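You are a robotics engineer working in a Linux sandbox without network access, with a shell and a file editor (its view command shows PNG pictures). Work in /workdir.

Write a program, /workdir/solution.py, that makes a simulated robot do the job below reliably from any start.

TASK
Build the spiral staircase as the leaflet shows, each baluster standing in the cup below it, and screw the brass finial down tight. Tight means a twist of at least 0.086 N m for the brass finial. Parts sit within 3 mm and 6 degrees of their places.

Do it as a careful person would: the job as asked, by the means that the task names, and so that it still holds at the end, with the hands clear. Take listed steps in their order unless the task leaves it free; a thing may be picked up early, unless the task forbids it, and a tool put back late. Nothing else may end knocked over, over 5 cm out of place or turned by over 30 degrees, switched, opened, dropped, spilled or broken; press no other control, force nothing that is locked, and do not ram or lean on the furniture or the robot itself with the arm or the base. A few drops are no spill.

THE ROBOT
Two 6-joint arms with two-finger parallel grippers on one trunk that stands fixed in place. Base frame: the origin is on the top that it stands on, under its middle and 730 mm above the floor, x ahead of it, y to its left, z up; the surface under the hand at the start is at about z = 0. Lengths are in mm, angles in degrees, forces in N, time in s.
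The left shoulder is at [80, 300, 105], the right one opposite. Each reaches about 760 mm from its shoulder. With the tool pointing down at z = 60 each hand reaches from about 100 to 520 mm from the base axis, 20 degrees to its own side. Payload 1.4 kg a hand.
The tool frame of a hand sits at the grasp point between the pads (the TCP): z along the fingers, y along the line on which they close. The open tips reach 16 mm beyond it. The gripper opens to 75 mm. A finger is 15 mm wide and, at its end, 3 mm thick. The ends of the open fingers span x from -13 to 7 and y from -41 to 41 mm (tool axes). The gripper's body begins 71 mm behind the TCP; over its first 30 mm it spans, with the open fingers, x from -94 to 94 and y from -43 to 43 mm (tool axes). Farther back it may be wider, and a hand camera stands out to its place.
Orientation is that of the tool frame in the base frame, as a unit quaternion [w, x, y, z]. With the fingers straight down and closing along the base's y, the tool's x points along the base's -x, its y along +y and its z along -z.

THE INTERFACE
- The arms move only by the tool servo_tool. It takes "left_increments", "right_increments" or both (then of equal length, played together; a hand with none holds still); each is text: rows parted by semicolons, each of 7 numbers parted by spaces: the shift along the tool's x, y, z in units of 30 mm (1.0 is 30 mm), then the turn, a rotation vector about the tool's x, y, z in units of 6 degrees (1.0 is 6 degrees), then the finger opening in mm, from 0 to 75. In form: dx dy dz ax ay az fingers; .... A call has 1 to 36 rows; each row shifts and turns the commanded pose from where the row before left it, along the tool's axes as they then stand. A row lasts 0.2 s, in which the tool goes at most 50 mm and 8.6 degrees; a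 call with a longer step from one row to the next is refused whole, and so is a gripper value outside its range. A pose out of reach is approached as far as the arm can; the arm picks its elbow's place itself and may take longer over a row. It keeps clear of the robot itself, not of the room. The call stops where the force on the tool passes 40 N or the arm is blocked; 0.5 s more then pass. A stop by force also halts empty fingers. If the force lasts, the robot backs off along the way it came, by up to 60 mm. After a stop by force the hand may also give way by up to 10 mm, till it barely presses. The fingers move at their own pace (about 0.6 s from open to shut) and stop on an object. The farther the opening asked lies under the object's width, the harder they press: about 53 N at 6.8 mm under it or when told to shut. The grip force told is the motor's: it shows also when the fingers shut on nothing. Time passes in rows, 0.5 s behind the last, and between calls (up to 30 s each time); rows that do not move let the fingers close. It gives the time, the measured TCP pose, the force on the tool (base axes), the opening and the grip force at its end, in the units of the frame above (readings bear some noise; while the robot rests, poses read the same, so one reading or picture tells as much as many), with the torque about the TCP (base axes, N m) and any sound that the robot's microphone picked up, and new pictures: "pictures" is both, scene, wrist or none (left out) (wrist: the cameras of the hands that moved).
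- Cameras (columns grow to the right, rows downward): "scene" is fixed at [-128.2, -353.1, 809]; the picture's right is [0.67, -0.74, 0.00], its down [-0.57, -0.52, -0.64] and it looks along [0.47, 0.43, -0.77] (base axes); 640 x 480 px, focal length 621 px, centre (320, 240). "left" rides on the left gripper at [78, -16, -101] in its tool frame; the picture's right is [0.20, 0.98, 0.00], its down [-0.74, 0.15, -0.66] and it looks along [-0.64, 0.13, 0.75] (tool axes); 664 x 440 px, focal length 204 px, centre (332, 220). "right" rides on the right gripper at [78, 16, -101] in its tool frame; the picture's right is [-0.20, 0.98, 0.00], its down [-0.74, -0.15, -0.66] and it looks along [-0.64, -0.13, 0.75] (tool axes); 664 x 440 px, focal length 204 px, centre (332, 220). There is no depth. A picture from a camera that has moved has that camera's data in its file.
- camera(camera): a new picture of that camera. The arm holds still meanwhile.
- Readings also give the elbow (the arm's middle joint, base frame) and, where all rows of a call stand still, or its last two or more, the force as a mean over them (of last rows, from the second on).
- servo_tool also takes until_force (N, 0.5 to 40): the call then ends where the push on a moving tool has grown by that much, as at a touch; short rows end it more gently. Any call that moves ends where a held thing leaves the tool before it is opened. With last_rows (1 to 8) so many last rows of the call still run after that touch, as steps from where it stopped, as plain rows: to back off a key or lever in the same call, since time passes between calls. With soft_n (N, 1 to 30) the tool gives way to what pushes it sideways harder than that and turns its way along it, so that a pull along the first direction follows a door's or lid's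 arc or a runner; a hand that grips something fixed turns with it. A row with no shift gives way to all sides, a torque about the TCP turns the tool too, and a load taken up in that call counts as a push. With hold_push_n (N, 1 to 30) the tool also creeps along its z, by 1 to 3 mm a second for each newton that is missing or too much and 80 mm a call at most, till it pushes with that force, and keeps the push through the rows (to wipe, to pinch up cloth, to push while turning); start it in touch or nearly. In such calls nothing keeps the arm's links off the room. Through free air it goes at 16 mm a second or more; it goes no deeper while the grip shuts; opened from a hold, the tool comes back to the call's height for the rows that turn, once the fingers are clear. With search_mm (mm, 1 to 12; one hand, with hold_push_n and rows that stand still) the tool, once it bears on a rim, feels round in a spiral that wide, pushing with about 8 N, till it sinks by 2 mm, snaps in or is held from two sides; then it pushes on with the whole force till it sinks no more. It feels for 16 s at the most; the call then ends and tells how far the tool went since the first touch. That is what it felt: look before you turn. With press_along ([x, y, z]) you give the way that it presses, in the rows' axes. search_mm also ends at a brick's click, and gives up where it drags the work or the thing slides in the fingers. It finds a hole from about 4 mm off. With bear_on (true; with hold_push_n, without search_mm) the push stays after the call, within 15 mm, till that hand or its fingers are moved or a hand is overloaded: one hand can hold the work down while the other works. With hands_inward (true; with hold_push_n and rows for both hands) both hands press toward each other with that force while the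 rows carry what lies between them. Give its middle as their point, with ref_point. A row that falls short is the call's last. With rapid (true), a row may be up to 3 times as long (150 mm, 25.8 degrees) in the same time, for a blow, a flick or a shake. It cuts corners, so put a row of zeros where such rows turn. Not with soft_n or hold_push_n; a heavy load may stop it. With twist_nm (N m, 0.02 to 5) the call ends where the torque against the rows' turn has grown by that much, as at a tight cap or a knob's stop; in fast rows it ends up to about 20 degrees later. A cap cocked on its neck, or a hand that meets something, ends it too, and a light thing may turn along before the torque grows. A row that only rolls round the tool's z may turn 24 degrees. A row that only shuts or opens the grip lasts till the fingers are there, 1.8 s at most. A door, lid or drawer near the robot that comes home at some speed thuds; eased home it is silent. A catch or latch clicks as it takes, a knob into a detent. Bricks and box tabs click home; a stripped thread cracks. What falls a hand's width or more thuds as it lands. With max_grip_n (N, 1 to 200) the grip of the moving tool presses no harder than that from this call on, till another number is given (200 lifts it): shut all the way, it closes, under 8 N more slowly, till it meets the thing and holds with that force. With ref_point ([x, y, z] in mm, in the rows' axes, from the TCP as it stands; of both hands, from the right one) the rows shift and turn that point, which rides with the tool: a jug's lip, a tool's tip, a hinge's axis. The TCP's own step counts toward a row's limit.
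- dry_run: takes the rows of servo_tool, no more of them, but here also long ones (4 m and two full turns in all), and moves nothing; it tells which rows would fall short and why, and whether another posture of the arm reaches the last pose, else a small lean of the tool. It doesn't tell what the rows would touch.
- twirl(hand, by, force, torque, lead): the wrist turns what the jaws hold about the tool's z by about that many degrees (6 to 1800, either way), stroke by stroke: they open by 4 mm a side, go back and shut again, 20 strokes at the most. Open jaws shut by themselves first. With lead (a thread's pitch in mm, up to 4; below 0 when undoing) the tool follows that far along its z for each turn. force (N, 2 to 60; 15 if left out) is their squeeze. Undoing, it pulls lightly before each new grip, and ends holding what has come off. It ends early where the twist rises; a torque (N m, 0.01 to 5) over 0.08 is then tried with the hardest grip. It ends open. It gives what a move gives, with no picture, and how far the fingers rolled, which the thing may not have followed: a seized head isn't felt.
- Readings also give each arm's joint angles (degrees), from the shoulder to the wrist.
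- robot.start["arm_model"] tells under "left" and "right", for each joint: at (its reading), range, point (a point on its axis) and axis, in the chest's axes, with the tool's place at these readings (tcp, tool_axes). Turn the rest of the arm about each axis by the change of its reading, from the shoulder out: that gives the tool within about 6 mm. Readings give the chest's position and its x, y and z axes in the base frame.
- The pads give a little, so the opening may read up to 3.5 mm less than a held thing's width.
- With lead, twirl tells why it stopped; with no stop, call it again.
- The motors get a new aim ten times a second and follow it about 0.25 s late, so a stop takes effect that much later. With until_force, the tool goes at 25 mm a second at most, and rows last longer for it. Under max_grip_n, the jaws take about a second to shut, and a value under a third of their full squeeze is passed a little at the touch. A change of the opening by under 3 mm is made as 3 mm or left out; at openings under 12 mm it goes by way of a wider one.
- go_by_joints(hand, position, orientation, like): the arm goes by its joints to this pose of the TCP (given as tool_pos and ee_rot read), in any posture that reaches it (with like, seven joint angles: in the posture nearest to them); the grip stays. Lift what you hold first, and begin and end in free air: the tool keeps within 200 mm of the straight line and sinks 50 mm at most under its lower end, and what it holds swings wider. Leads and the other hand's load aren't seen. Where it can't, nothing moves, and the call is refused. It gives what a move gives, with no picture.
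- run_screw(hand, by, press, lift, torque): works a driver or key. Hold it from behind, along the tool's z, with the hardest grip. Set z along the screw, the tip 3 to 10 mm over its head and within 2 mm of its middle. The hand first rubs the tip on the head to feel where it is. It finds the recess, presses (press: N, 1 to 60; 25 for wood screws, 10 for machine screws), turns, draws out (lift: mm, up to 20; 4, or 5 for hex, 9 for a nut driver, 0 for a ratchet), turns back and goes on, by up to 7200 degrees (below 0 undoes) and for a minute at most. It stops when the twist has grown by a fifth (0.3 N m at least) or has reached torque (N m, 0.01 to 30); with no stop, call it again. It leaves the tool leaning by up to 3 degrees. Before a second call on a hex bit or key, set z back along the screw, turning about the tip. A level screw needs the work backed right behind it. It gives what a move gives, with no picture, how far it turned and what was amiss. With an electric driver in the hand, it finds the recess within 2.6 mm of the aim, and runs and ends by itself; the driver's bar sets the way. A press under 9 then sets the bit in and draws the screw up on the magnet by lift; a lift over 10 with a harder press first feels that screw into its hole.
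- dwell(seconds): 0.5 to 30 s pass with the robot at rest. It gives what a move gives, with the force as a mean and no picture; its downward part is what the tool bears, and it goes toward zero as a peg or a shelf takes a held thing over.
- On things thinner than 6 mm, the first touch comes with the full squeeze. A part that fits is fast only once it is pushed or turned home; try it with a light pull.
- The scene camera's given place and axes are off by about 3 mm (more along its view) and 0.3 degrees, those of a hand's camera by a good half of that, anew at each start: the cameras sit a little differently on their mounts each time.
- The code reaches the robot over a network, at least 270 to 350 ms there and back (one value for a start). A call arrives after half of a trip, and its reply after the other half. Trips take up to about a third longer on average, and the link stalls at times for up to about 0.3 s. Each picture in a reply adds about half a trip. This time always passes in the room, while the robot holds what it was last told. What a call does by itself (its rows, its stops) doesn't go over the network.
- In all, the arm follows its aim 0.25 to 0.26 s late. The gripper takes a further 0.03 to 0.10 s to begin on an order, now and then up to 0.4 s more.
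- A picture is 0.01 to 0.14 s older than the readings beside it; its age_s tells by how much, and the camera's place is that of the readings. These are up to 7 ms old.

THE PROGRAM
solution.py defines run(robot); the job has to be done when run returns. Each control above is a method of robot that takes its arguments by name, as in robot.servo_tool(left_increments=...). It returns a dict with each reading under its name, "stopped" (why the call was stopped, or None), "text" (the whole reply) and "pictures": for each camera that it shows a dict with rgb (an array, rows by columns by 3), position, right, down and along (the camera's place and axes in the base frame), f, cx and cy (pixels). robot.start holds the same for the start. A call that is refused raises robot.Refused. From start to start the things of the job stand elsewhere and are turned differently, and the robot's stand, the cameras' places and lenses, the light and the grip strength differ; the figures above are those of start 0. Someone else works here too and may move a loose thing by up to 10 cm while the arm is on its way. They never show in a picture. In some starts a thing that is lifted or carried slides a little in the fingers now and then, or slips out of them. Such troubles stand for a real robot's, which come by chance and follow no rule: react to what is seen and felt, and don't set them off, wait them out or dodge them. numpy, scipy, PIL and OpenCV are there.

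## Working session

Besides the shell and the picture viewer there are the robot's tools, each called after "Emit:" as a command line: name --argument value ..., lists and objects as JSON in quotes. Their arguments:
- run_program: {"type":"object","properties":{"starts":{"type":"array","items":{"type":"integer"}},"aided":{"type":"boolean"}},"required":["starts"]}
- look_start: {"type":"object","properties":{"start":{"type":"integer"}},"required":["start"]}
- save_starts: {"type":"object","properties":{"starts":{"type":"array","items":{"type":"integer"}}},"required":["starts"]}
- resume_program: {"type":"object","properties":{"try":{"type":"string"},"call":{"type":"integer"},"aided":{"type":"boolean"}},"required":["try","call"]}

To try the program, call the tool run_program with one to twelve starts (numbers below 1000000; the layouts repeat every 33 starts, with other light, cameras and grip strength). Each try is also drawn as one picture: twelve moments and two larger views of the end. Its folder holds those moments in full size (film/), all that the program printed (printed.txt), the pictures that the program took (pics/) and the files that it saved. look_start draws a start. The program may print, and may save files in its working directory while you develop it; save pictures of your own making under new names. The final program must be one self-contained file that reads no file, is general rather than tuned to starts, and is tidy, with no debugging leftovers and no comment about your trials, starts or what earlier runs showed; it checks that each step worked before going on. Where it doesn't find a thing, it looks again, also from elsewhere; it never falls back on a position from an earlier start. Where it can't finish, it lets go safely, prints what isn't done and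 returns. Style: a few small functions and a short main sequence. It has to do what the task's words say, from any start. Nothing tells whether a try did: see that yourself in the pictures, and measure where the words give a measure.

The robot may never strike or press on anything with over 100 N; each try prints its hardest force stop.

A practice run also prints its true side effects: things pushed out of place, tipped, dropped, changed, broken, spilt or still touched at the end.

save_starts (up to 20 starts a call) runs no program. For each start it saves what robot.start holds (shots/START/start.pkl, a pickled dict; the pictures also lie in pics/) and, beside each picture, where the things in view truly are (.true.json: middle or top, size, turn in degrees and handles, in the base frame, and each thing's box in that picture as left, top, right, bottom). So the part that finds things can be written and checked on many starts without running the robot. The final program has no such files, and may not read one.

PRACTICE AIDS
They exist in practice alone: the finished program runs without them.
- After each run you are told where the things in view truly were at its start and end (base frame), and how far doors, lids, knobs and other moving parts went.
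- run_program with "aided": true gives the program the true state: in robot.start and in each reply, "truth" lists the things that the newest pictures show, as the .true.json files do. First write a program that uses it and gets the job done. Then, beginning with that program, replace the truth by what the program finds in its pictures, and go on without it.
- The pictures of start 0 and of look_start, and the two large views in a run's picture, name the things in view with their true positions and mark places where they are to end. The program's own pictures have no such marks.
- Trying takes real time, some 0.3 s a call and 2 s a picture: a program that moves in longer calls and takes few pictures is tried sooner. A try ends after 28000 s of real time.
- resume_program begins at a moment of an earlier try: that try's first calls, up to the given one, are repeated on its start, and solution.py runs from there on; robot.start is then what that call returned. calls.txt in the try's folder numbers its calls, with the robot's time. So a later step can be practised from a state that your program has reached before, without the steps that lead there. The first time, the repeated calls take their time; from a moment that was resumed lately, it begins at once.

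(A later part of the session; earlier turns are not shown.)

Emit:
run_program --starts '[200,203,206,209,212,215,218,221,224,227,230,232]'

```text
start 200: the program ran to its end; ended at 3199 s after 1076 calls; force stops 0; side effects: none; picture: runs/053_start200/film.png
truly, at the start (base frame, mm): tiled stair base middle [359.0, 420.0, 109.0], turned -83.0 degrees; stair tread middle [222.0, 257.0, 38.0], turned -122.0 degrees; stair tread middle [97.0, 486.0, 35.0], turned 105.0 degrees; stair tread middle [362.0, 268.0, 42.0], turned -90.0 degrees; stair tread middle [324.0, 153.0, 40.0], turned -90.0 degrees; stair tread middle [454.0, 268.0, 42.0], turned -90.0 degrees; stair tread middle [603.0, 175.0, 35.0], turned 31.0 degrees; stair tread middle [181.0, 683.0, 35.0], turned -69.0 degrees; stair landing middle [397.0, 666.0, 33.0], turned 122.0 degrees; pole sleeve middle [242.0, 420.0, 33.0], turned -90.0 degrees; newel post middle [242.0, 370.0, 39.0], turned -90.0 degrees; brass finial middle [203.0, 581.0, 9.0], turned 21.0 degrees; door gable middle [435.0, -354.0, 74.0], turned 0.0 degrees; potting bench middle [312.0, -375.0, 22.0], turned -90.0 degrees; crested ridge middle [445.0, -190.0, 21.0], turned -90.0 degrees; cactus house footing middle [320.0, -190.0, 56.0], turned -90.0 degrees
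truly, at the end (base frame, mm): tiled stair base middle [359.0, 421.0, 109.0], turned -83.0 degrees; stair tread middle [387.0, 409.0, 118.0], turned -35.0 degrees; stair tread middle [363.0, 391.0, 84.0], turned -96.0 degrees; stair tread middle [377.0, 397.0, 101.0], turned -66.0 degrees; stair tread middle [335.0, 403.0, 51.0], turned -158.0 degrees; stair tread middle [347.0, 393.0, 67.0], turned -127.0 degrees; stair tread middle [384.0, 438.0, 152.0], turned 24.0 degrees; stair tread middle [389.0, 424.0, 135.0], turned -6.0 degrees; stair landing middle [360.0, 457.0, 170.0], turned 53.0 degrees; pole sleeve middle [359.0, 421.0, 178.0], turned -175.0 degrees; newel post middle [300.0, 432.0, 48.0], turned 176.0 degrees; brass finial middle [359.0, 421.0, 223.0], turned -138.0 degrees; potting bench middle [312.0, -375.0, 22.0], turned -90.0 degrees; blue cactus planter middle [243.0, -331.0, 17.0], turned -87.0 degrees; door gable middle [435.0, -354.0, 74.0], turned 0.0 degrees; cactus house footing middle [320.0, -190.0, 56.0], turned -90.0 degrees
Trouble: the right arm finds no free way.
Trouble: neither hand can get at the next tread.
The staircase is built and the finial is tight.

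start 203: the program ran to its end; ended at 3942 s after 1292 calls; force stops 0; side effects: none; picture: runs/053_start203/film.png
truly, at the start (base frame, mm): tiled stair base middle [400.0, 507.0, 109.0], turned -88.0 degrees; stair tread middle [127.0, 424.0, 35.0], turned -124.0 degrees; stair tread middle [210.0, 266.0, 37.0], turned -166.0 degrees; stair tread middle [362.0, 368.0, 42.0], turned -90.0 degrees; stair tread middle [362.0, 271.0, 42.0], turned -90.0 degrees; stair tread middle [318.0, 727.0, 37.0], turned 103.0 degrees; stair tread middle [575.0, 228.0, 35.0], turned -178.0 degrees; stair tread middle [164.0, 551.0, 35.0], turned -112.0 degrees; stair landing middle [451.0, 679.0, 33.0], turned 16.0 degrees; pole sleeve middle [242.0, 520.0, 33.0], turned -90.0 degrees; newel post middle [242.0, 470.0, 39.0], turned -90.0 degrees; brass finial middle [133.0, 670.0, 9.0], turned -153.0 degrees; potting bench middle [312.0, -275.0, 22.0], turned -90.0 degrees; door gable middle [435.0, -254.0, 74.0], turned 0.0 degrees; blue cactus planter middle [243.0, -231.0, 17.0], turned -87.0 degrees; glazed side panel middle [433.0, 106.0, 45.0], turned -90.0 degrees
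truly, at the end (base frame, mm): tiled stair base middle [399.0, 506.0, 109.0], turned -89.0 degrees; stair tread middle [425.0, 492.0, 118.0], turned -41.0 degrees; stair tread middle [425.0, 522.0, 152.0], turned 17.0 degrees; stair tread middle [384.0, 480.0, 67.0], turned -133.0 degrees; stair tread middle [373.0, 492.0, 51.0], turned -164.0 degrees; stair tread middle [414.0, 481.0, 101.0], turned -72.0 degrees; stair tread middle [429.0, 507.0, 135.0], turned -12.0 degrees; stair tread middle [399.0, 476.0, 84.0], turned -102.0 degrees; stair landing middle [404.0, 542.0, 170.0], turned 47.0 degrees; pole sleeve middle [399.0, 507.0, 178.0], turned -111.0 degrees; newel post middle [341.0, 524.0, 48.0], turned -177.0 degrees; brass finial middle [399.0, 506.0, 223.0], turned 172.0 degrees; potting bench middle [312.0, -275.0, 22.0], turned -90.0 degrees; blue cactus planter middle [243.0, -231.0, 17.0], turned -87.0 degrees; door gable middle [435.0, -254.0, 74.0], turned 0.0 degrees; glazed roof panel middle [260.0, 118.0, 9.0], turned -90.0 degrees
Trouble: the tread is not where it was.
Trouble: a tread is nowhere to be seen.
Trouble: a tread is nowhere to be seen.
Trouble: the finial is not where it was.
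The staircase is built and the finial is tight.

start 206: the program ran to its end; ended at 2623 s after 911 calls; force stops 0; side effects: none; picture: runs/053_start206/film.png
truly, at the start (base frame, mm): tiled stair base middle [390.0, 130.0, 109.0], turned -77.0 degrees; stair tread middle [134.0, 39.0, 35.0], turned -44.0 degrees; stair tread middle [270.0, -129.0, 42.0], turned -90.0 degrees; stair tread middle [362.0, -32.0, 42.0], turned -90.0 degrees; stair tread middle [388.0, -152.0, 42.0], turned -4.0 degrees; stair tread middle [448.0, -34.0, 40.0], turned -177.0 degrees; stair tread middle [600.0, -146.0, 35.0], turned 5.0 degrees; stair tread middle [129.0, 194.0, 35.0], turned 58.0 degrees; stair landing middle [369.0, 348.0, 34.0], turned 67.0 degrees; pole sleeve middle [242.0, 120.0, 33.0], turned -90.0 degrees; newel post middle [242.0, 70.0, 39.0], turned -90.0 degrees; brass finial middle [266.0, 313.0, 14.0], turned 67.0 degrees; glazed side panel middle [433.0, -294.0, 45.0], turned -90.0 degrees; glazed side panel middle [471.0, -294.0, 45.0], turned -90.0 degrees; glazed roof panel middle [352.0, -282.0, 9.0], turned -90.0 degrees; glazed roof panel middle [260.0, -282.0, 9.0], turned -90.0 degrees
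truly, at the end (base frame, mm): tiled stair base middle [400.0, 129.0, 109.0], turned -78.0 degrees; stair tread middle [419.0, 106.0, 101.0], turned -62.0 degrees; stair tread middle [390.0, 101.0, 67.0], turned -123.0 degrees; stair tread middle [377.0, 110.0, 51.0], turned -154.0 degrees; stair tread middle [428.0, 119.0, 118.0], turned -31.0 degrees; stair tread middle [405.0, 99.0, 84.0], turned -92.0 degrees; stair tread middle [429.0, 135.0, 135.0], turned -1.0 degrees; stair tread middle [423.0, 149.0, 152.0], turned 28.0 degrees; stair landing middle [398.0, 165.0, 169.0], turned 58.0 degrees; pole sleeve middle [400.0, 129.0, 178.0], turned -166.0 degrees; newel post middle [339.0, 136.0, 48.0], turned -2.0 degrees; brass finial middle [400.0, 129.0, 223.0], turned 121.0 degrees; glazed roof panel middle [260.0, -282.0, 9.0], turned -90.0 degrees; cactus house footing middle [320.0, -490.0, 56.0], turned -90.0 degrees; glazed roof panel middle [352.0, -282.0, 9.0], turned -90.0 degrees; glazed side panel middle [433.0, -294.0, 45.0], turned -90.0 degrees
Trouble: the tread is not where it was.
The staircase is built and the finial is tight.

start 209: the program ran to its end; ended at 2765 s after 981 calls; force stops 0; side effects: none; picture: runs/053_start209/film.png
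truly, at the start (base frame, mm): tiled stair base middle [398.0, 123.0, 109.0], turned -69.0 degrees; stair tread middle [168.0, 41.0, 35.0], turned -21.0 degrees; stair tread middle [270.0, -129.0, 42.0], turned -90.0 degrees; stair tread middle [362.0, -32.0, 42.0], turned -90.0 degrees; stair tread middle [362.0, -129.0, 42.0], turned -90.0 degrees; stair tread middle [614.0, -154.0, 35.0], turned -126.0 degrees; stair tread middle [454.0, -129.0, 42.0], turned -90.0 degrees; stair tread middle [143.0, 173.0, 35.0], turned 131.0 degrees; stair landing middle [437.0, 294.0, 33.0], turned 130.0 degrees; pole sleeve middle [242.0, 120.0, 33.0], turned -90.0 degrees; newel post middle [242.0, 70.0, 39.0], turned -90.0 degrees; brass finial middle [309.0, 257.0, 14.0], turned 95.0 degrees; glazed side panel middle [433.0, -294.0, 45.0], turned -90.0 degrees; glazed side panel middle [471.0, -294.0, 45.0], turned -90.0 degrees; glazed roof panel middle [352.0, -282.0, 9.0], turned -90.0 degrees; glazed roof panel middle [260.0, -282.0, 9.0], turned -90.0 degrees
truly, at the end (base frame, mm): tiled stair base middle [396.0, 123.0, 109.0], turned -69.0 degrees; stair tread middle [426.0, 118.0, 118.0], turned -22.0 degrees; stair tread middle [377.0, 101.0, 51.0], turned -144.0 degrees; stair tread middle [419.0, 104.0, 101.0], turned -52.0 degrees; stair tread middle [391.0, 94.0, 68.0], turned -114.0 degrees; stair tread middle [416.0, 146.0, 152.0], turned 37.0 degrees; stair tread middle [407.0, 95.0, 84.0], turned -83.0 degrees; stair tread middle [425.0, 134.0, 135.0], turned 8.0 degrees; stair landing middle [389.0, 159.0, 169.0], turned 67.0 degrees; pole sleeve middle [396.0, 124.0, 178.0], turned -131.0 degrees; newel post middle [335.0, 120.0, 48.0], turned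 -104.0 degrees; brass finial middle [396.0, 123.0, 223.0], turned 143.0 degrees; glazed roof panel middle [260.0, -282.0, 9.0], turned -90.0 degrees; cactus house footing middle [320.0, -490.0, 56.0], turned -90.0 degrees; glazed roof panel middle [352.0, -282.0, 9.0], turned -90.0 degrees; glazed side panel middle [433.0, -294.0, 45.0], turned -90.0 degrees
Trouble: the finial has turned in the fingers.
Trouble: the finial has turned in the fingers.
The staircase is built and the finial is tight.

start 212: the program ran to its end; ended at 2746 s after 945 calls; force stops 0; side effects: none; picture: runs/053_start212/film.png
truly, at the start (base frame, mm): tiled stair base middle [389.0, 121.0, 109.0], turned -90.0 degrees; stair tread middle [270.0, -32.0, 42.0], turned -90.0 degrees; stair tread middle [270.0, -129.0, 42.0], turned -90.0 degrees; stair tread middle [99.0, -85.0, 35.0], turned 3.0 degrees; stair tread middle [362.0, -129.0, 42.0], turned -90.0 degrees; stair tread middle [379.0, -36.0, 40.0], turned 157.0 degrees; stair tread middle [469.0, -140.0, 41.0], turned 29.0 degrees; stair tread middle [169.0, 199.0, 35.0], turned -30.0 degrees; stair landing middle [280.0, 277.0, 38.0], turned 111.0 degrees; pole sleeve middle [242.0, 120.0, 33.0], turned -90.0 degrees; brass finial middle [188.0, -19.0, 9.0], turned -161.0 degrees; glazed side panel middle [433.0, -294.0, 45.0], turned -90.0 degrees; glazed side panel middle [471.0, -294.0, 45.0], turned -90.0 degrees; glazed roof panel middle [352.0, -282.0, 9.0], turned -90.0 degrees; glazed roof panel middle [260.0, -282.0, 9.0], turned -90.0 degrees; crested ridge middle [445.0, -490.0, 21.0], turned -90.0 degrees
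truly, at the end (base frame, mm): tiled stair base middle [388.0, 125.0, 109.0], turned -90.0 degrees; stair tread middle [388.0, 95.0, 84.0], turned -104.0 degrees; stair tread middle [362.0, 111.0, 51.0], turned -164.0 degrees; stair tread middle [415.0, 139.0, 152.0], turned 16.0 degrees; stair tread middle [373.0, 99.0, 68.0], turned -134.0 degrees; stair tread middle [414.0, 109.0, 118.0], turned -43.0 degrees; stair tread middle [419.0, 124.0, 135.0], turned -13.0 degrees; stair tread middle [403.0, 99.0, 101.0], turned -73.0 degrees; stair landing middle [394.0, 160.0, 169.0], turned 46.0 degrees; pole sleeve middle [388.0, 125.0, 178.0], turned -144.0 degrees; newel post middle [330.0, 144.0, 48.0], turned 141.0 degrees; brass finial middle [388.0, 125.0, 223.0], turned 96.0 degrees; glazed roof panel middle [260.0, -282.0, 9.0], turned -90.0 degrees; cactus house footing middle [320.0, -490.0, 56.0], turned -90.0 degrees; glazed roof panel middle [352.0, -282.0, 9.0], turned -90.0 degrees; glazed side panel middle [433.0, -294.0, 45.0], turned -90.0 degrees
Trouble: the finial has slipped from the right hand.
The staircase is built and the finial is tight.

start 215: the program ran to its end; ended at 2785 s after 965 calls; force stops 0; side effects: none; picture: runs/053_start215/film.png
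truly, at the start (base frame, mm): tiled stair base middle [366.0, 165.0, 109.0], turned -89.0 degrees; stair tread middle [204.0, 18.0, 37.0], turned -171.0 degrees; stair tread middle [270.0, -79.0, 42.0], turned -90.0 degrees; stair tread middle [362.0, 18.0, 42.0], turned -90.0 degrees; stair tread middle [362.0, -79.0, 42.0], turned -90.0 degrees; stair tread middle [454.0, 18.0, 42.0], turned -90.0 degrees; stair tread middle [454.0, -79.0, 42.0], turned -90.0 degrees; stair tread middle [205.0, 281.0, 37.0], turned 137.0 degrees; stair landing middle [437.0, 410.0, 33.0], turned -47.0 degrees; pole sleeve middle [242.0, 170.0, 33.0], turned -90.0 degrees; newel post middle [242.0, 120.0, 39.0], turned -90.0 degrees; brass finial middle [149.0, 190.0, 9.0], turned 113.0 degrees; glazed side panel middle [433.0, -244.0, 45.0], turned -90.0 degrees; glazed side panel middle [471.0, -244.0, 45.0], turned -90.0 degrees; glazed roof panel middle [352.0, -232.0, 9.0], turned -90.0 degrees; crested ridge middle [445.0, -440.0, 21.0], turned -90.0 degrees
truly, at the end (base frame, mm): tiled stair base middle [366.0, 165.0, 109.0], turned -89.0 degrees; stair tread middle [340.0, 151.0, 51.0], turned -164.0 degrees; stair tread middle [382.0, 139.0, 101.0], turned -72.0 degrees; stair tread middle [351.0, 139.0, 67.0], turned -133.0 degrees; stair tread middle [393.0, 151.0, 118.0], turned -41.0 degrees; stair tread middle [367.0, 135.0, 84.0], turned -103.0 degrees; stair tread middle [397.0, 166.0, 135.0], turned -12.0 degrees; stair tread middle [393.0, 180.0, 152.0], turned 18.0 degrees; stair landing middle [371.0, 201.0, 169.0], turned 47.0 degrees; pole sleeve middle [366.0, 166.0, 178.0], turned -140.0 degrees; newel post middle [308.0, 183.0, 48.0], turned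 -125.0 degrees; brass finial middle [366.0, 165.0, 223.0], turned -173.0 degrees; cactus house footing middle [320.0, -440.0, 56.0], turned -90.0 degrees; glazed roof panel middle [260.0, -232.0, 9.0], turned -90.0 degrees; glazed roof panel middle [352.0, -232.0, 9.0], turned -90.0 degrees; glazed side panel middle [433.0, -244.0, 45.0], turned -90.0 degrees
Trouble: the tread lies askew in the fingers.
Trouble: the tread has turned in the fingers.
The staircase is built and the finial is tight.

start 218: the program ran to its end; ended at 2747 s after 957 calls; force stops 0; side effects: none; picture: runs/053_start218/film.png
truly, at the start (base frame, mm): tiled stair base middle [389.0, 128.0, 109.0], turned -93.0 degrees; stair tread middle [214.0, 21.0, 37.0], turned 5.0 degrees; stair tread middle [262.0, -101.0, 41.0], turned -7.0 degrees; stair tread middle [109.0, 181.0, 35.0], turned 42.0 degrees; stair tread middle [364.0, -146.0, 40.0], turned -88.0 degrees; stair tread middle [454.0, -32.0, 42.0], turned -90.0 degrees; stair tread middle [484.0, -141.0, 39.0], turned 50.0 degrees; stair tread middle [278.0, 338.0, 37.0], turned -114.0 degrees; stair landing middle [448.0, 294.0, 34.0], turned -48.0 degrees; pole sleeve middle [242.0, 120.0, 33.0], turned -90.0 degrees; newel post middle [242.0, 70.0, 39.0], turned -90.0 degrees; brass finial middle [165.0, 260.0, 9.0], turned 5.0 degrees; glazed side panel middle [433.0, -294.0, 45.0], turned -90.0 degrees; glazed side panel middle [471.0, -294.0, 45.0], turned -90.0 degrees; glazed roof panel middle [352.0, -282.0, 9.0], turned -90.0 degrees; glazed roof panel middle [260.0, -282.0, 9.0], turned -90.0 degrees
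truly, at the end (base frame, mm): tiled stair base middle [388.0, 131.0, 109.0], turned -94.0 degrees; stair tread middle [400.0, 104.0, 101.0], turned -77.0 degrees; stair tread middle [418.0, 128.0, 135.0], turned -19.0 degrees; stair tread middle [416.0, 143.0, 152.0], turned 11.0 degrees; stair tread middle [385.0, 101.0, 84.0], turned -108.0 degrees; stair tread middle [360.0, 119.0, 51.0], turned -170.0 degrees; stair tread middle [413.0, 113.0, 118.0], turned -48.0 degrees; stair tread middle [370.0, 107.0, 67.0], turned -139.0 degrees; stair landing middle [397.0, 166.0, 169.0], turned 40.0 degrees; pole sleeve middle [388.0, 131.0, 178.0], turned -130.0 degrees; newel post middle [332.0, 154.0, 48.0], turned -10.0 degrees; brass finial middle [388.0, 131.0, 223.0], turned 51.0 degrees; glazed roof panel middle [260.0, -282.0, 9.0], turned -90.0 degrees; cactus house footing middle [320.0, -490.0, 56.0], turned -90.0 degrees; glazed roof panel middle [352.0, -282.0, 9.0], turned -90.0 degrees; glazed side panel middle [433.0, -294.0, 45.0], turned -90.0 degrees
Trouble: the tread lies askew in the fingers.
The staircase is built and the finial is tight.

start 221: the program ran to its end; ended at 3391 s after 1172 calls; force stops 0; side effects: none; picture: runs/053_start221/film.png
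truly, at the start (base frame, mm): tiled stair base middle [405.0, 135.0, 109.0], turned 173.0 degrees; stair tread middle [270.0, -32.0, 42.0], turned -90.0 degrees; stair tread middle [270.0, -129.0, 42.0], turned -90.0 degrees; stair tread middle [362.0, -32.0, 42.0], turned -90.0 degrees; stair tread middle [590.0, -83.0, 35.0], turned -1.0 degrees; stair tread middle [157.0, -38.0, 35.0], turned -115.0 degrees; stair tread middle [425.0, -139.0, 40.0], turned -110.0 degrees; stair tread middle [221.0, 384.0, 35.0], turned 100.0 degrees; stair landing middle [424.0, 339.0, 33.0], turned -120.0 degrees; pole sleeve middle [242.0, 120.0, 33.0], turned -90.0 degrees; newel post middle [242.0, 70.0, 39.0], turned -90.0 degrees; brass finial middle [166.0, 167.0, 9.0], turned 14.0 degrees; glazed side panel middle [433.0, -294.0, 45.0], turned -90.0 degrees; glazed side panel middle [471.0, -294.0, 45.0], turned -90.0 degrees; glazed roof panel middle [352.0, -282.0, 9.0], turned -90.0 degrees; glazed roof panel middle [260.0, -282.0, 9.0], turned -90.0 degrees
truly, at the end (base frame, mm): tiled stair base middle [404.0, 135.0, 109.0], turned 172.0 degrees; stair tread middle [376.0, 125.0, 101.0], turned -171.0 degrees; stair tread middle [381.0, 155.0, 67.0], turned 127.0 degrees; stair tread middle [374.0, 140.0, 84.0], turned 158.0 degrees; stair tread middle [414.0, 107.0, 152.0], turned -83.0 degrees; stair tread middle [385.0, 112.0, 118.0], turned -142.0 degrees; stair tread middle [394.0, 164.0, 51.0], turned 97.0 degrees; stair tread middle [399.0, 106.0, 135.0], turned -112.0 degrees; stair landing middle [438.0, 124.0, 169.0], turned -53.0 degrees; pole sleeve middle [404.0, 135.0, 178.0], turned -154.0 degrees; newel post middle [430.0, 190.0, 48.0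], turned -133.0 degrees; brass finial middle [404.0, 135.0, 223.0], turned 88.0 degrees; glazed roof panel middle [260.0, -282.0, 9.0], turned -90.0 degrees; cactus house footing middle [320.0, -490.0, 56.0], turned -90.0 degrees; glazed roof panel middle [352.0, -282.0, 9.0], turned -90.0 degrees; glazed side panel middle [433.0, -294.0, 45.0], turned -90.0 degrees
Trouble: the left arm was stopped: stopped in row 5 (left hand): the held thing left the tool; the commanded pose is now the measured one.
Trouble: the tread is not where it was.
Trouble: the tread is not where it was.
Trouble: the tread is not where it was.
Trouble: the tread is not where it was.
Trouble: the finial is not where it was.
The staircase is built and the finial is tight.

start 224: the program ran to its end; ended at 2313 s after 810 calls; force stops 0; side effects: none; picture: runs/053_start224/film.png
truly, at the start (base frame, mm): tiled stair base middle [304.0, 113.0, 109.0], turned -167.0 degrees; stair tread middle [220.0, -32.0, 42.0], turned -90.0 degrees; stair tread middle [153.0, -132.0, 36.0], turned 105.0 degrees; stair tread middle [102.0, 5.0, 35.0], turned 130.0 degrees; stair tread middle [303.0, -116.0, 42.0], turned -99.0 degrees; stair tread middle [404.0, -32.0, 42.0], turned -90.0 degrees; stair tread middle [424.0, -140.0, 41.0], turned 13.0 degrees; stair tread middle [399.0, 297.0, 35.0], turned -104.0 degrees; stair landing middle [66.0, 143.0, 33.0], turned 88.0 degrees; pole sleeve middle [192.0, 120.0, 33.0], turned -90.0 degrees; newel post middle [192.0, 70.0, 39.0], turned -90.0 degrees; brass finial middle [221.0, 364.0, 9.0], turned 67.0 degrees; glazed side panel middle [383.0, -294.0, 45.0], turned -90.0 degrees; glazed side panel middle [421.0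, -294.0, 45.0], turned -90.0 degrees; glazed roof panel middle [302.0, -282.0, 9.0], turned -90.0 degrees; staircase leaflet middle [570.0, 193.0, 133.0], turned -91.0 degrees
truly, at the end (base frame, mm): tiled stair base middle [304.0, 114.0, 109.0], turned -167.0 degrees; stair tread middle [282.0, 94.0, 101.0], turned -152.0 degrees; stair tread middle [311.0, 84.0, 135.0], turned -91.0 degrees; stair tread middle [325.0, 92.0, 152.0], turned -60.0 degrees; stair tread middle [295.0, 85.0, 118.0], turned -121.0 degrees; stair tread middle [275.0, 108.0, 84.0], turned 178.0 degrees; stair tread middle [285.0, 137.0, 51.0], turned 118.0 degrees; stair tread middle [276.0, 124.0, 67.0], turned 148.0 degrees; stair landing middle [340.0, 117.0, 169.0], turned -30.0 degrees; pole sleeve middle [304.0, 114.0, 178.0], turned -132.0 degrees; newel post middle [310.0, 174.0, 48.0], turned -168.0 degrees; brass finial middle [304.0, 114.0, 223.0], turned -9.0 degrees; glazed roof panel middle [210.0, -282.0, 9.0], turned -90.0 degrees; cactus house footing middle [270.0, -490.0, 56.0], turned -90.0 degrees; glazed side panel middle [383.0, -294.0, 45.0], turned -90.0 degrees; glazed roof panel middle [302.0, -282.0, 9.0], turned -90.0 degrees
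The staircase is built and the finial is tight.

start 227: the program ran to its end; ended at 2881 s after 981 calls; force stops 0; side effects: none; picture: runs/053_start227/film.png
truly, at the start (base frame, mm): tiled stair base middle [376.0, 129.0, 109.0], turned -89.0 degrees; stair tread middle [270.0, -32.0, 42.0], turned -90.0 degrees; stair tread middle [136.0, -48.0, 35.0], turned -32.0 degrees; stair tread middle [152.0, 152.0, 35.0], turned -130.0 degrees; stair tread middle [362.0, -129.0, 42.0], turned -90.0 degrees; stair tread middle [457.0, -24.0, 40.0], turned -165.0 degrees; stair tread middle [485.0, -150.0, 41.0], turned 49.0 degrees; stair tread middle [254.0, 293.0, 42.0], turned -169.0 degrees; stair landing middle [440.0, 280.0, 33.0], turned 162.0 degrees; pole sleeve middle [242.0, 120.0, 33.0], turned -90.0 degrees; newel post middle [242.0, 70.0, 39.0], turned -90.0 degrees; brass finial middle [339.0, -57.0, 14.0], turned 154.0 degrees; glazed side panel middle [433.0, -294.0, 45.0], turned -90.0 degrees; glazed side panel middle [471.0, -294.0, 45.0], turned -90.0 degrees; glazed roof panel middle [352.0, -282.0, 9.0], turned -90.0 degrees; glazed roof panel middle [260.0, -282.0, 9.0], turned -90.0 degrees
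truly, at the end (base frame, mm): tiled stair base middle [375.0, 129.0, 109.0], turned -88.0 degrees; stair tread middle [349.0, 115.0, 51.0], turned -163.0 degrees; stair tread middle [401.0, 114.0, 118.0], turned -42.0 degrees; stair tread middle [405.0, 129.0, 135.0], turned -13.0 degrees; stair tread middle [360.0, 103.0, 68.0], turned -132.0 degrees; stair tread middle [375.0, 99.0, 84.0], turned -102.0 degrees; stair tread middle [390.0, 103.0, 101.0], turned -72.0 degrees; stair tread middle [401.0, 144.0, 152.0], turned 17.0 degrees; stair landing middle [380.0, 165.0, 169.0], turned 46.0 degrees; pole sleeve middle [375.0, 129.0, 178.0], turned -121.0 degrees; newel post middle [317.0, 146.0, 48.0], turned -133.0 degrees; brass finial middle [375.0, 129.0, 223.0], turned 57.0 degrees; glazed roof panel middle [260.0, -282.0, 9.0], turned -90.0 degrees; cactus house footing middle [320.0, -490.0, 56.0], turned -90.0 degrees; glazed roof panel middle [352.0, -282.0, 9.0], turned -90.0 degrees; glazed side panel middle [433.0, -294.0, 45.0], turned -90.0 degrees
Trouble: something is in the way of the left hand.
Trouble: the finial lies the other way round.
The staircase is built and the finial is tight.

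start 230: the program ran to its end; ended at 2565 s after 875 calls; force stops 0; side effects: none; picture: runs/053_start230/film.png
truly, at the start (base frame, mm): tiled stair base middle [398.0, 315.0, 109.0], turned -94.0 degrees; stair tread middle [256.0, 160.0, 39.0], turned 156.0 degrees; stair tread middle [146.0, 63.0, 35.0], turned 105.0 degrees; stair tread middle [147.0, 188.0, 35.0], turned -39.0 degrees; stair tread middle [362.0, 71.0, 42.0], turned -90.0 degrees; stair tread middle [454.0, 168.0, 42.0], turned -90.0 degrees; stair tread middle [543.0, 0.0, 35.0], turned -172.0 degrees; stair tread middle [151.0, 441.0, 35.0], turned -78.0 degrees; stair landing middle [435.0, 545.0, 33.0], turned -82.0 degrees; pole sleeve middle [242.0, 320.0, 33.0], turned -90.0 degrees; newel post middle [242.0, 270.0, 39.0], turned -90.0 degrees; brass finial middle [360.0, 460.0, 14.0], turned 142.0 degrees; crested ridge middle [445.0, -290.0, 21.0], turned -90.0 degrees; cactus house footing middle [320.0, -290.0, 56.0], turned -90.0 degrees; door gable middle [435.0, -454.0, 74.0], turned 0.0 degrees; glazed side panel middle [433.0, -94.0, 45.0], turned -90.0 degrees
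truly, at the end (base frame, mm): tiled stair base middle [397.0, 315.0, 109.0], turned -95.0 degrees; stair tread middle [393.0, 285.0, 84.0], turned -110.0 degrees; stair tread middle [427.0, 311.0, 135.0], turned -21.0 degrees; stair tread middle [408.0, 287.0, 101.0], turned -81.0 degrees; stair tread middle [379.0, 291.0, 67.0], turned -140.0 degrees; stair tread middle [369.0, 303.0, 51.0], turned -170.0 degrees; stair tread middle [425.0, 326.0, 152.0], turned 9.0 degrees; stair tread middle [421.0, 296.0, 118.0], turned -51.0 degrees; stair landing middle [406.0, 350.0, 169.0], turned 40.0 degrees; pole sleeve middle [397.0, 315.0, 178.0], turned 167.0 degrees; newel post middle [341.0, 339.0, 48.0], turned -178.0 degrees; brass finial middle [397.0, 315.0, 223.0], turned 80.0 degrees; blue cactus planter middle [243.0, -431.0, 17.0], turned -87.0 degrees; cactus house footing middle [320.0, -290.0, 56.0], turned -90.0 degrees; potting bench middle [312.0, -475.0, 22.0], turned -90.0 degrees; door gable middle [435.0, -454.0, 74.0], turned 0.0 degrees
The staircase is built and the finial is tight.

start 232: the program ran to its end; ended at 3259 s after 1108 calls; force stops 0; side effects: none; picture: runs/053_start232/film.png
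truly, at the start (base frame, mm): tiled stair base middle [376.0, 416.0, 109.0], turned 90.0 degrees; stair tread middle [270.0, 268.0, 42.0], turned -90.0 degrees; stair tread middle [144.0, 606.0, 35.0], turned 114.0 degrees; stair tread middle [365.0, 283.0, 40.0], turned 8.0 degrees; stair tread middle [142.0, 222.0, 35.0], turned 80.0 degrees; stair tread middle [454.0, 268.0, 42.0], turned -90.0 degrees; stair tread middle [460.0, 154.0, 42.0], turned -161.0 degrees; stair tread middle [111.0, 435.0, 35.0], turned -160.0 degrees; stair landing middle [369.0, 568.0, 42.0], turned 90.0 degrees; pole sleeve middle [242.0, 420.0, 33.0], turned -90.0 degrees; newel post middle [242.0, 370.0, 39.0], turned -90.0 degrees; brass finial middle [236.0, 627.0, 11.0], turned 82.0 degrees; door gable middle [435.0, -354.0, 74.0], turned 0.0 degrees; potting bench middle [312.0, -375.0, 22.0], turned -90.0 degrees; crested ridge middle [445.0, -190.0, 21.0], turned -90.0 degrees; cactus house footing middle [320.0, -190.0, 56.0], turned -90.0 degrees
truly, at the end (base frame, mm): tiled stair base middle [375.0, 414.0, 109.0], turned 89.0 degrees; stair tread middle [349.0, 430.0, 118.0], turned 136.0 degrees; stair tread middle [391.0, 440.0, 67.0], turned 44.0 degrees; stair tread middle [376.0, 444.0, 84.0], turned 75.0 degrees; stair tread middle [348.0, 400.0, 152.0], turned -165.0 degrees; stair tread middle [401.0, 428.0, 51.0], turned 14.0 degrees; stair tread middle [361.0, 441.0, 101.0], turned 106.0 degrees; stair tread middle [345.0, 415.0, 135.0], turned 166.0 degrees; stair landing middle [368.0, 379.0, 169.0], turned -136.0 degrees; pole sleeve middle [375.0, 414.0, 178.0], turned -55.0 degrees; newel post middle [431.0, 393.0, 48.0], turned -92.0 degrees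; brass finial middle [375.0, 414.0, 223.0], turned -47.0 degrees; potting bench middle [312.0, -375.0, 22.0], turned -90.0 degrees; blue cactus planter middle [243.0, -331.0, 17.0], turned -87.0 degrees; door gable middle [435.0, -354.0, 74.0], turned 0.0 degrees; cactus house footing middle [320.0, -190.0, 56.0], turned -90.0 degrees
Trouble: neither hand can get at the next tread.
Trouble: the left arm was stopped: out of reach.
Trouble: the left arm was stopped: stopped in row 8 (left hand): the held thing left the tool; the commanded pose is now the measured one.
The staircase is built and the finial is tight.
```

```bash
cd /workdir && cmp solution.py bak/final_053.py && echo same && wc -l solution.py && python -m py_compile solution.py && echo compiles && ls runs | grep 053 && grep -nE "open\(|pickle|np\.load|imread|imwrite|truth|\.save\(" solution.py | head
```

```text
same
2082 solution.py
compiles
053_start200
053_start203
053_start206
053_start209
053_start212
053_start215
053_start218
053_start221
053_start224
053_start227
053_start230
053_start232
```

```bash
cd /workdir && ls runs/053_start232 && for d in runs/053_start*; do echo "== $d"; cat $d/printed.txt | cut -c1-200 | head -30; done
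```

```text
calls.txt
film
film.png
pics
printed.txt
solution.py
== runs/053_start200
Trouble: the right arm finds no free way.
Trouble: neither hand can get at the next tread.
The staircase is built and the finial is tight.
== runs/053_start203
Trouble: the tread is not where it was.
Trouble: a tread is nowhere to be seen.
Trouble: a tread is nowhere to be seen.
Trouble: the finial is not where it was.
The staircase is built and the finial is tight.
== runs/053_start206
Trouble: the tread is not where it was.
The staircase is built and the finial is tight.
== runs/053_start209
Trouble: the finial has turned in the fingers.
Trouble: the finial has turned in the fingers.
The staircase is built and the finial is tight.
== runs/053_start212
Trouble: the finial has slipped from the right hand.
The staircase is built and the finial is tight.
== runs/053_start215
Trouble: the tread lies askew in the fingers.
Trouble: the tread has turned in the fingers.
The staircase is built and the finial is tight.
== runs/053_start218
Trouble: the tread lies askew in the fingers.
The staircase is built and the finial is tight.
== runs/053_start221
Trouble: the left arm was stopped: stopped in row 5 (left hand): the held thing left the tool; the commanded pose is now the measured one.
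Trouble: the tread is not where it was.
Trouble: the tread is not where it was.
Trouble: the tread is not where it was.
Trouble: the tread is not where it was.
Trouble: the finial is not where it was.
The staircase is built and the finial is tight.
== runs/053_start224
The staircase is built and the finial is tight.
== runs/053_start227
Trouble: something is in the way of the left hand.
Trouble: the finial lies the other way round.
The staircase is built and the finial is tight.
== runs/053_start230
The staircase is built and the finial is tight.
== runs/053_start232
Trouble: neither hand can get at the next tread.
Trouble: the left arm was stopped: out of reach.
Trouble: the left arm was stopped: stopped in row 8 (left hand): the held thing left the tool; the commanded pose is now the measured one.
The staircase is built and the finial is tight.
```

View /workdir/runs/053_start232/film.png

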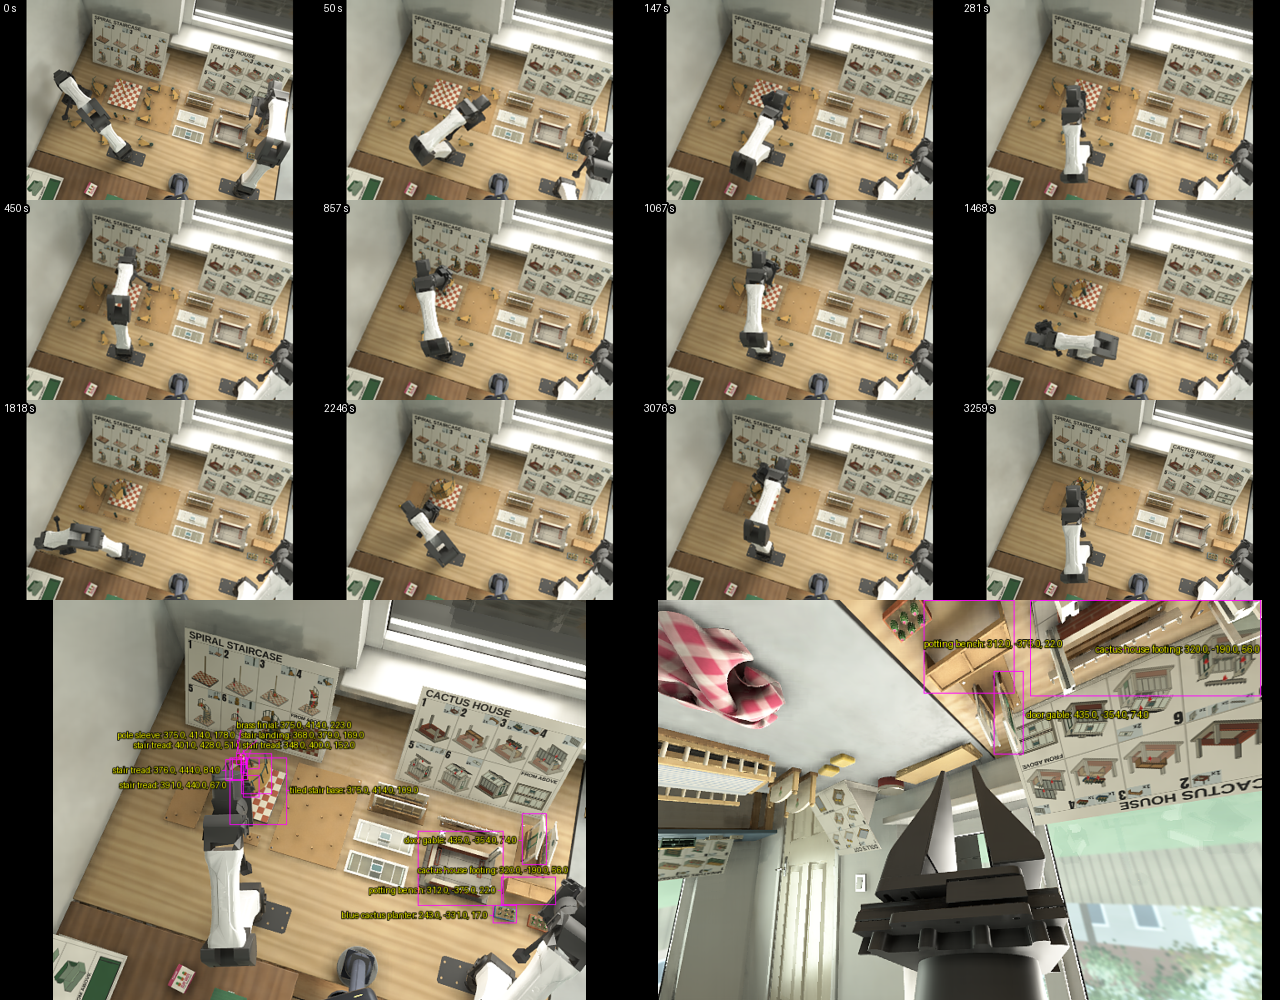

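```bash
cd /workdir && for d in runs/053_start*; do cmp -s $d/solution.py solution.py && echo "$d same"; done; grep -nE "#.*(start [0-9]|trial|earlier run|debug)" solution.py | head; tail -60 solution.py
```

```text
runs/053_start200 same
runs/053_start203 same
runs/053_start206 same
runs/053_start209 same
runs/053_start212 same
runs/053_start215 same
runs/053_start218 same
runs/053_start221 same
runs/053_start224 same
runs/053_start227 same
runs/053_start230 same
runs/053_start232 same
        arm.aim = arm.reading()
        let_go(room, arm)
    elif arm.load and not arm.threaded and arm.goal()[2, 3] < 320:
        arm.settle(arm.line(shift(z=25) @ arm.goal()))
    elif not arm.load and arm.opening == 0:
        arm.grip(40)
        back_off(arm)


def find_lost(room):
    """Looks for whatever is not where it was."""
    if room.built[0].lost and not room.left.threaded:
        relocate(room)
        room.built[0].lost = False
    for part in [part for part in room.loose if part.lost]:
        room.loose.remove(part)
        search(room, part.kind, part.middle())


def attempt(room, step, *arguments):
    """Does a step. Tells whether that went without trouble, and tidies up if not."""
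    try:
        find_lost(room)
        room.shunned, room.margin = [], MARGINS[0]
        step(room, *arguments)
        return True
    except Trouble as trouble:
        print(f"Trouble: {trouble}.")
    room.built[0].lost = True
    for arm in room.arms:
        with suppress(Trouble):
            steady(room, arm)
    return False


def build(room):
    """Puts the parts in place in their order, and tightens the finial."""
    for number, kind in enumerate(ORDER, 1):
        for _ in range(24):
            if len(room.built) <= number:
                attempt(room, advance, kind)
        if len(room.built) <= number:
            raise Trouble(f"part {number}, a {kind.name}, and those after it are not in place")
    if not any(attempt(room, finish) for _ in range(5)):
        raise Trouble("the finial is not tight, or a part is out of its place")


def run(robot):
    room = Room(robot)
    try:
        survey(room)
        build(room)
        print("The staircase is built and the finial is tight.")
    except Trouble as trouble:
        print(f"Not done: {trouble}.")
    for arm in room.arms:
        with suppress(Trouble):
            if arm.load:
                (let_go if arm.threaded else set_aside)(room, arm)
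            room.park(arm)
```

```bash
cd /workdir && tail -4 runs/053_start232/calls.txt | cut -c1-500; grep -n "def park" -A28 solution.py; ls runs/053_start232/film
```

```text
1105 3252.4 s servo_tool
1106 3252.8 s camera
1107 3254.0 s go_by_joints
1108 3258.7 s servo_tool
997:    def park(self, arm):
998-        """Folds an arm out of the other's way, if it can get there."""
999-        places = arm.solve([tool(arm.root + polar(180, arm.side * azimuth, 250), arm.side * azimuth, 35)
1000-                            for azimuth in (20, 0, -20)])
1001-        goal = places[np.argmax(self.clearance(arm, places, load=arm.load) > 20)]
1002-        if abs(goal - arm.aim).max() > 1:
1003-            with suppress(Trouble):
1004-                self.travel(arm, goal)
1005-
1006-
1007-# ---------------------------------------------------------------- finding things in pictures
1008-
1009-def presence(views, points, layer, doubt=0.2):
1010-    """How well the views agree that there is something of a colour at each point."""
1011-    total = 0
1012-    for view in views:
1013-        weight = np.minimum(1.5 * view.focal / norm(points - view.eye, axis=-1, keepdims=True), 1.2) ** 2
1014-        total = total + weight * view.marks_at(points)
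1015-    return total[..., layer] / (total[..., FREE] + doubt)
1016-
1017-
1018-def woodiness(views, xs, ys):
1019-    """How much like bare wood a rectangle of the table top looks, as rows of equal x."""
1020-    return presence(views, np.stack(np.meshgrid(xs, ys, [0.0], indexing="ij"), -1)[:, :, 0], WOOD, 0.01)
1021-
1022-
1023-def steepest(places, profile):
1024-    """Where a profile falls most."""
1025-    return places[6 + np.argmax(np.convolve(profile, np.repeat([-1, 1], 6), "valid"))]
00_0s.png
01_50s.png
02_147s.png
03_281s.png
04_450s.png
05_857s.png
06_1067s.png
07_1468s.png
08_1818s.png
09_2246s.png
10_3076s.png
11_3259s.png
```

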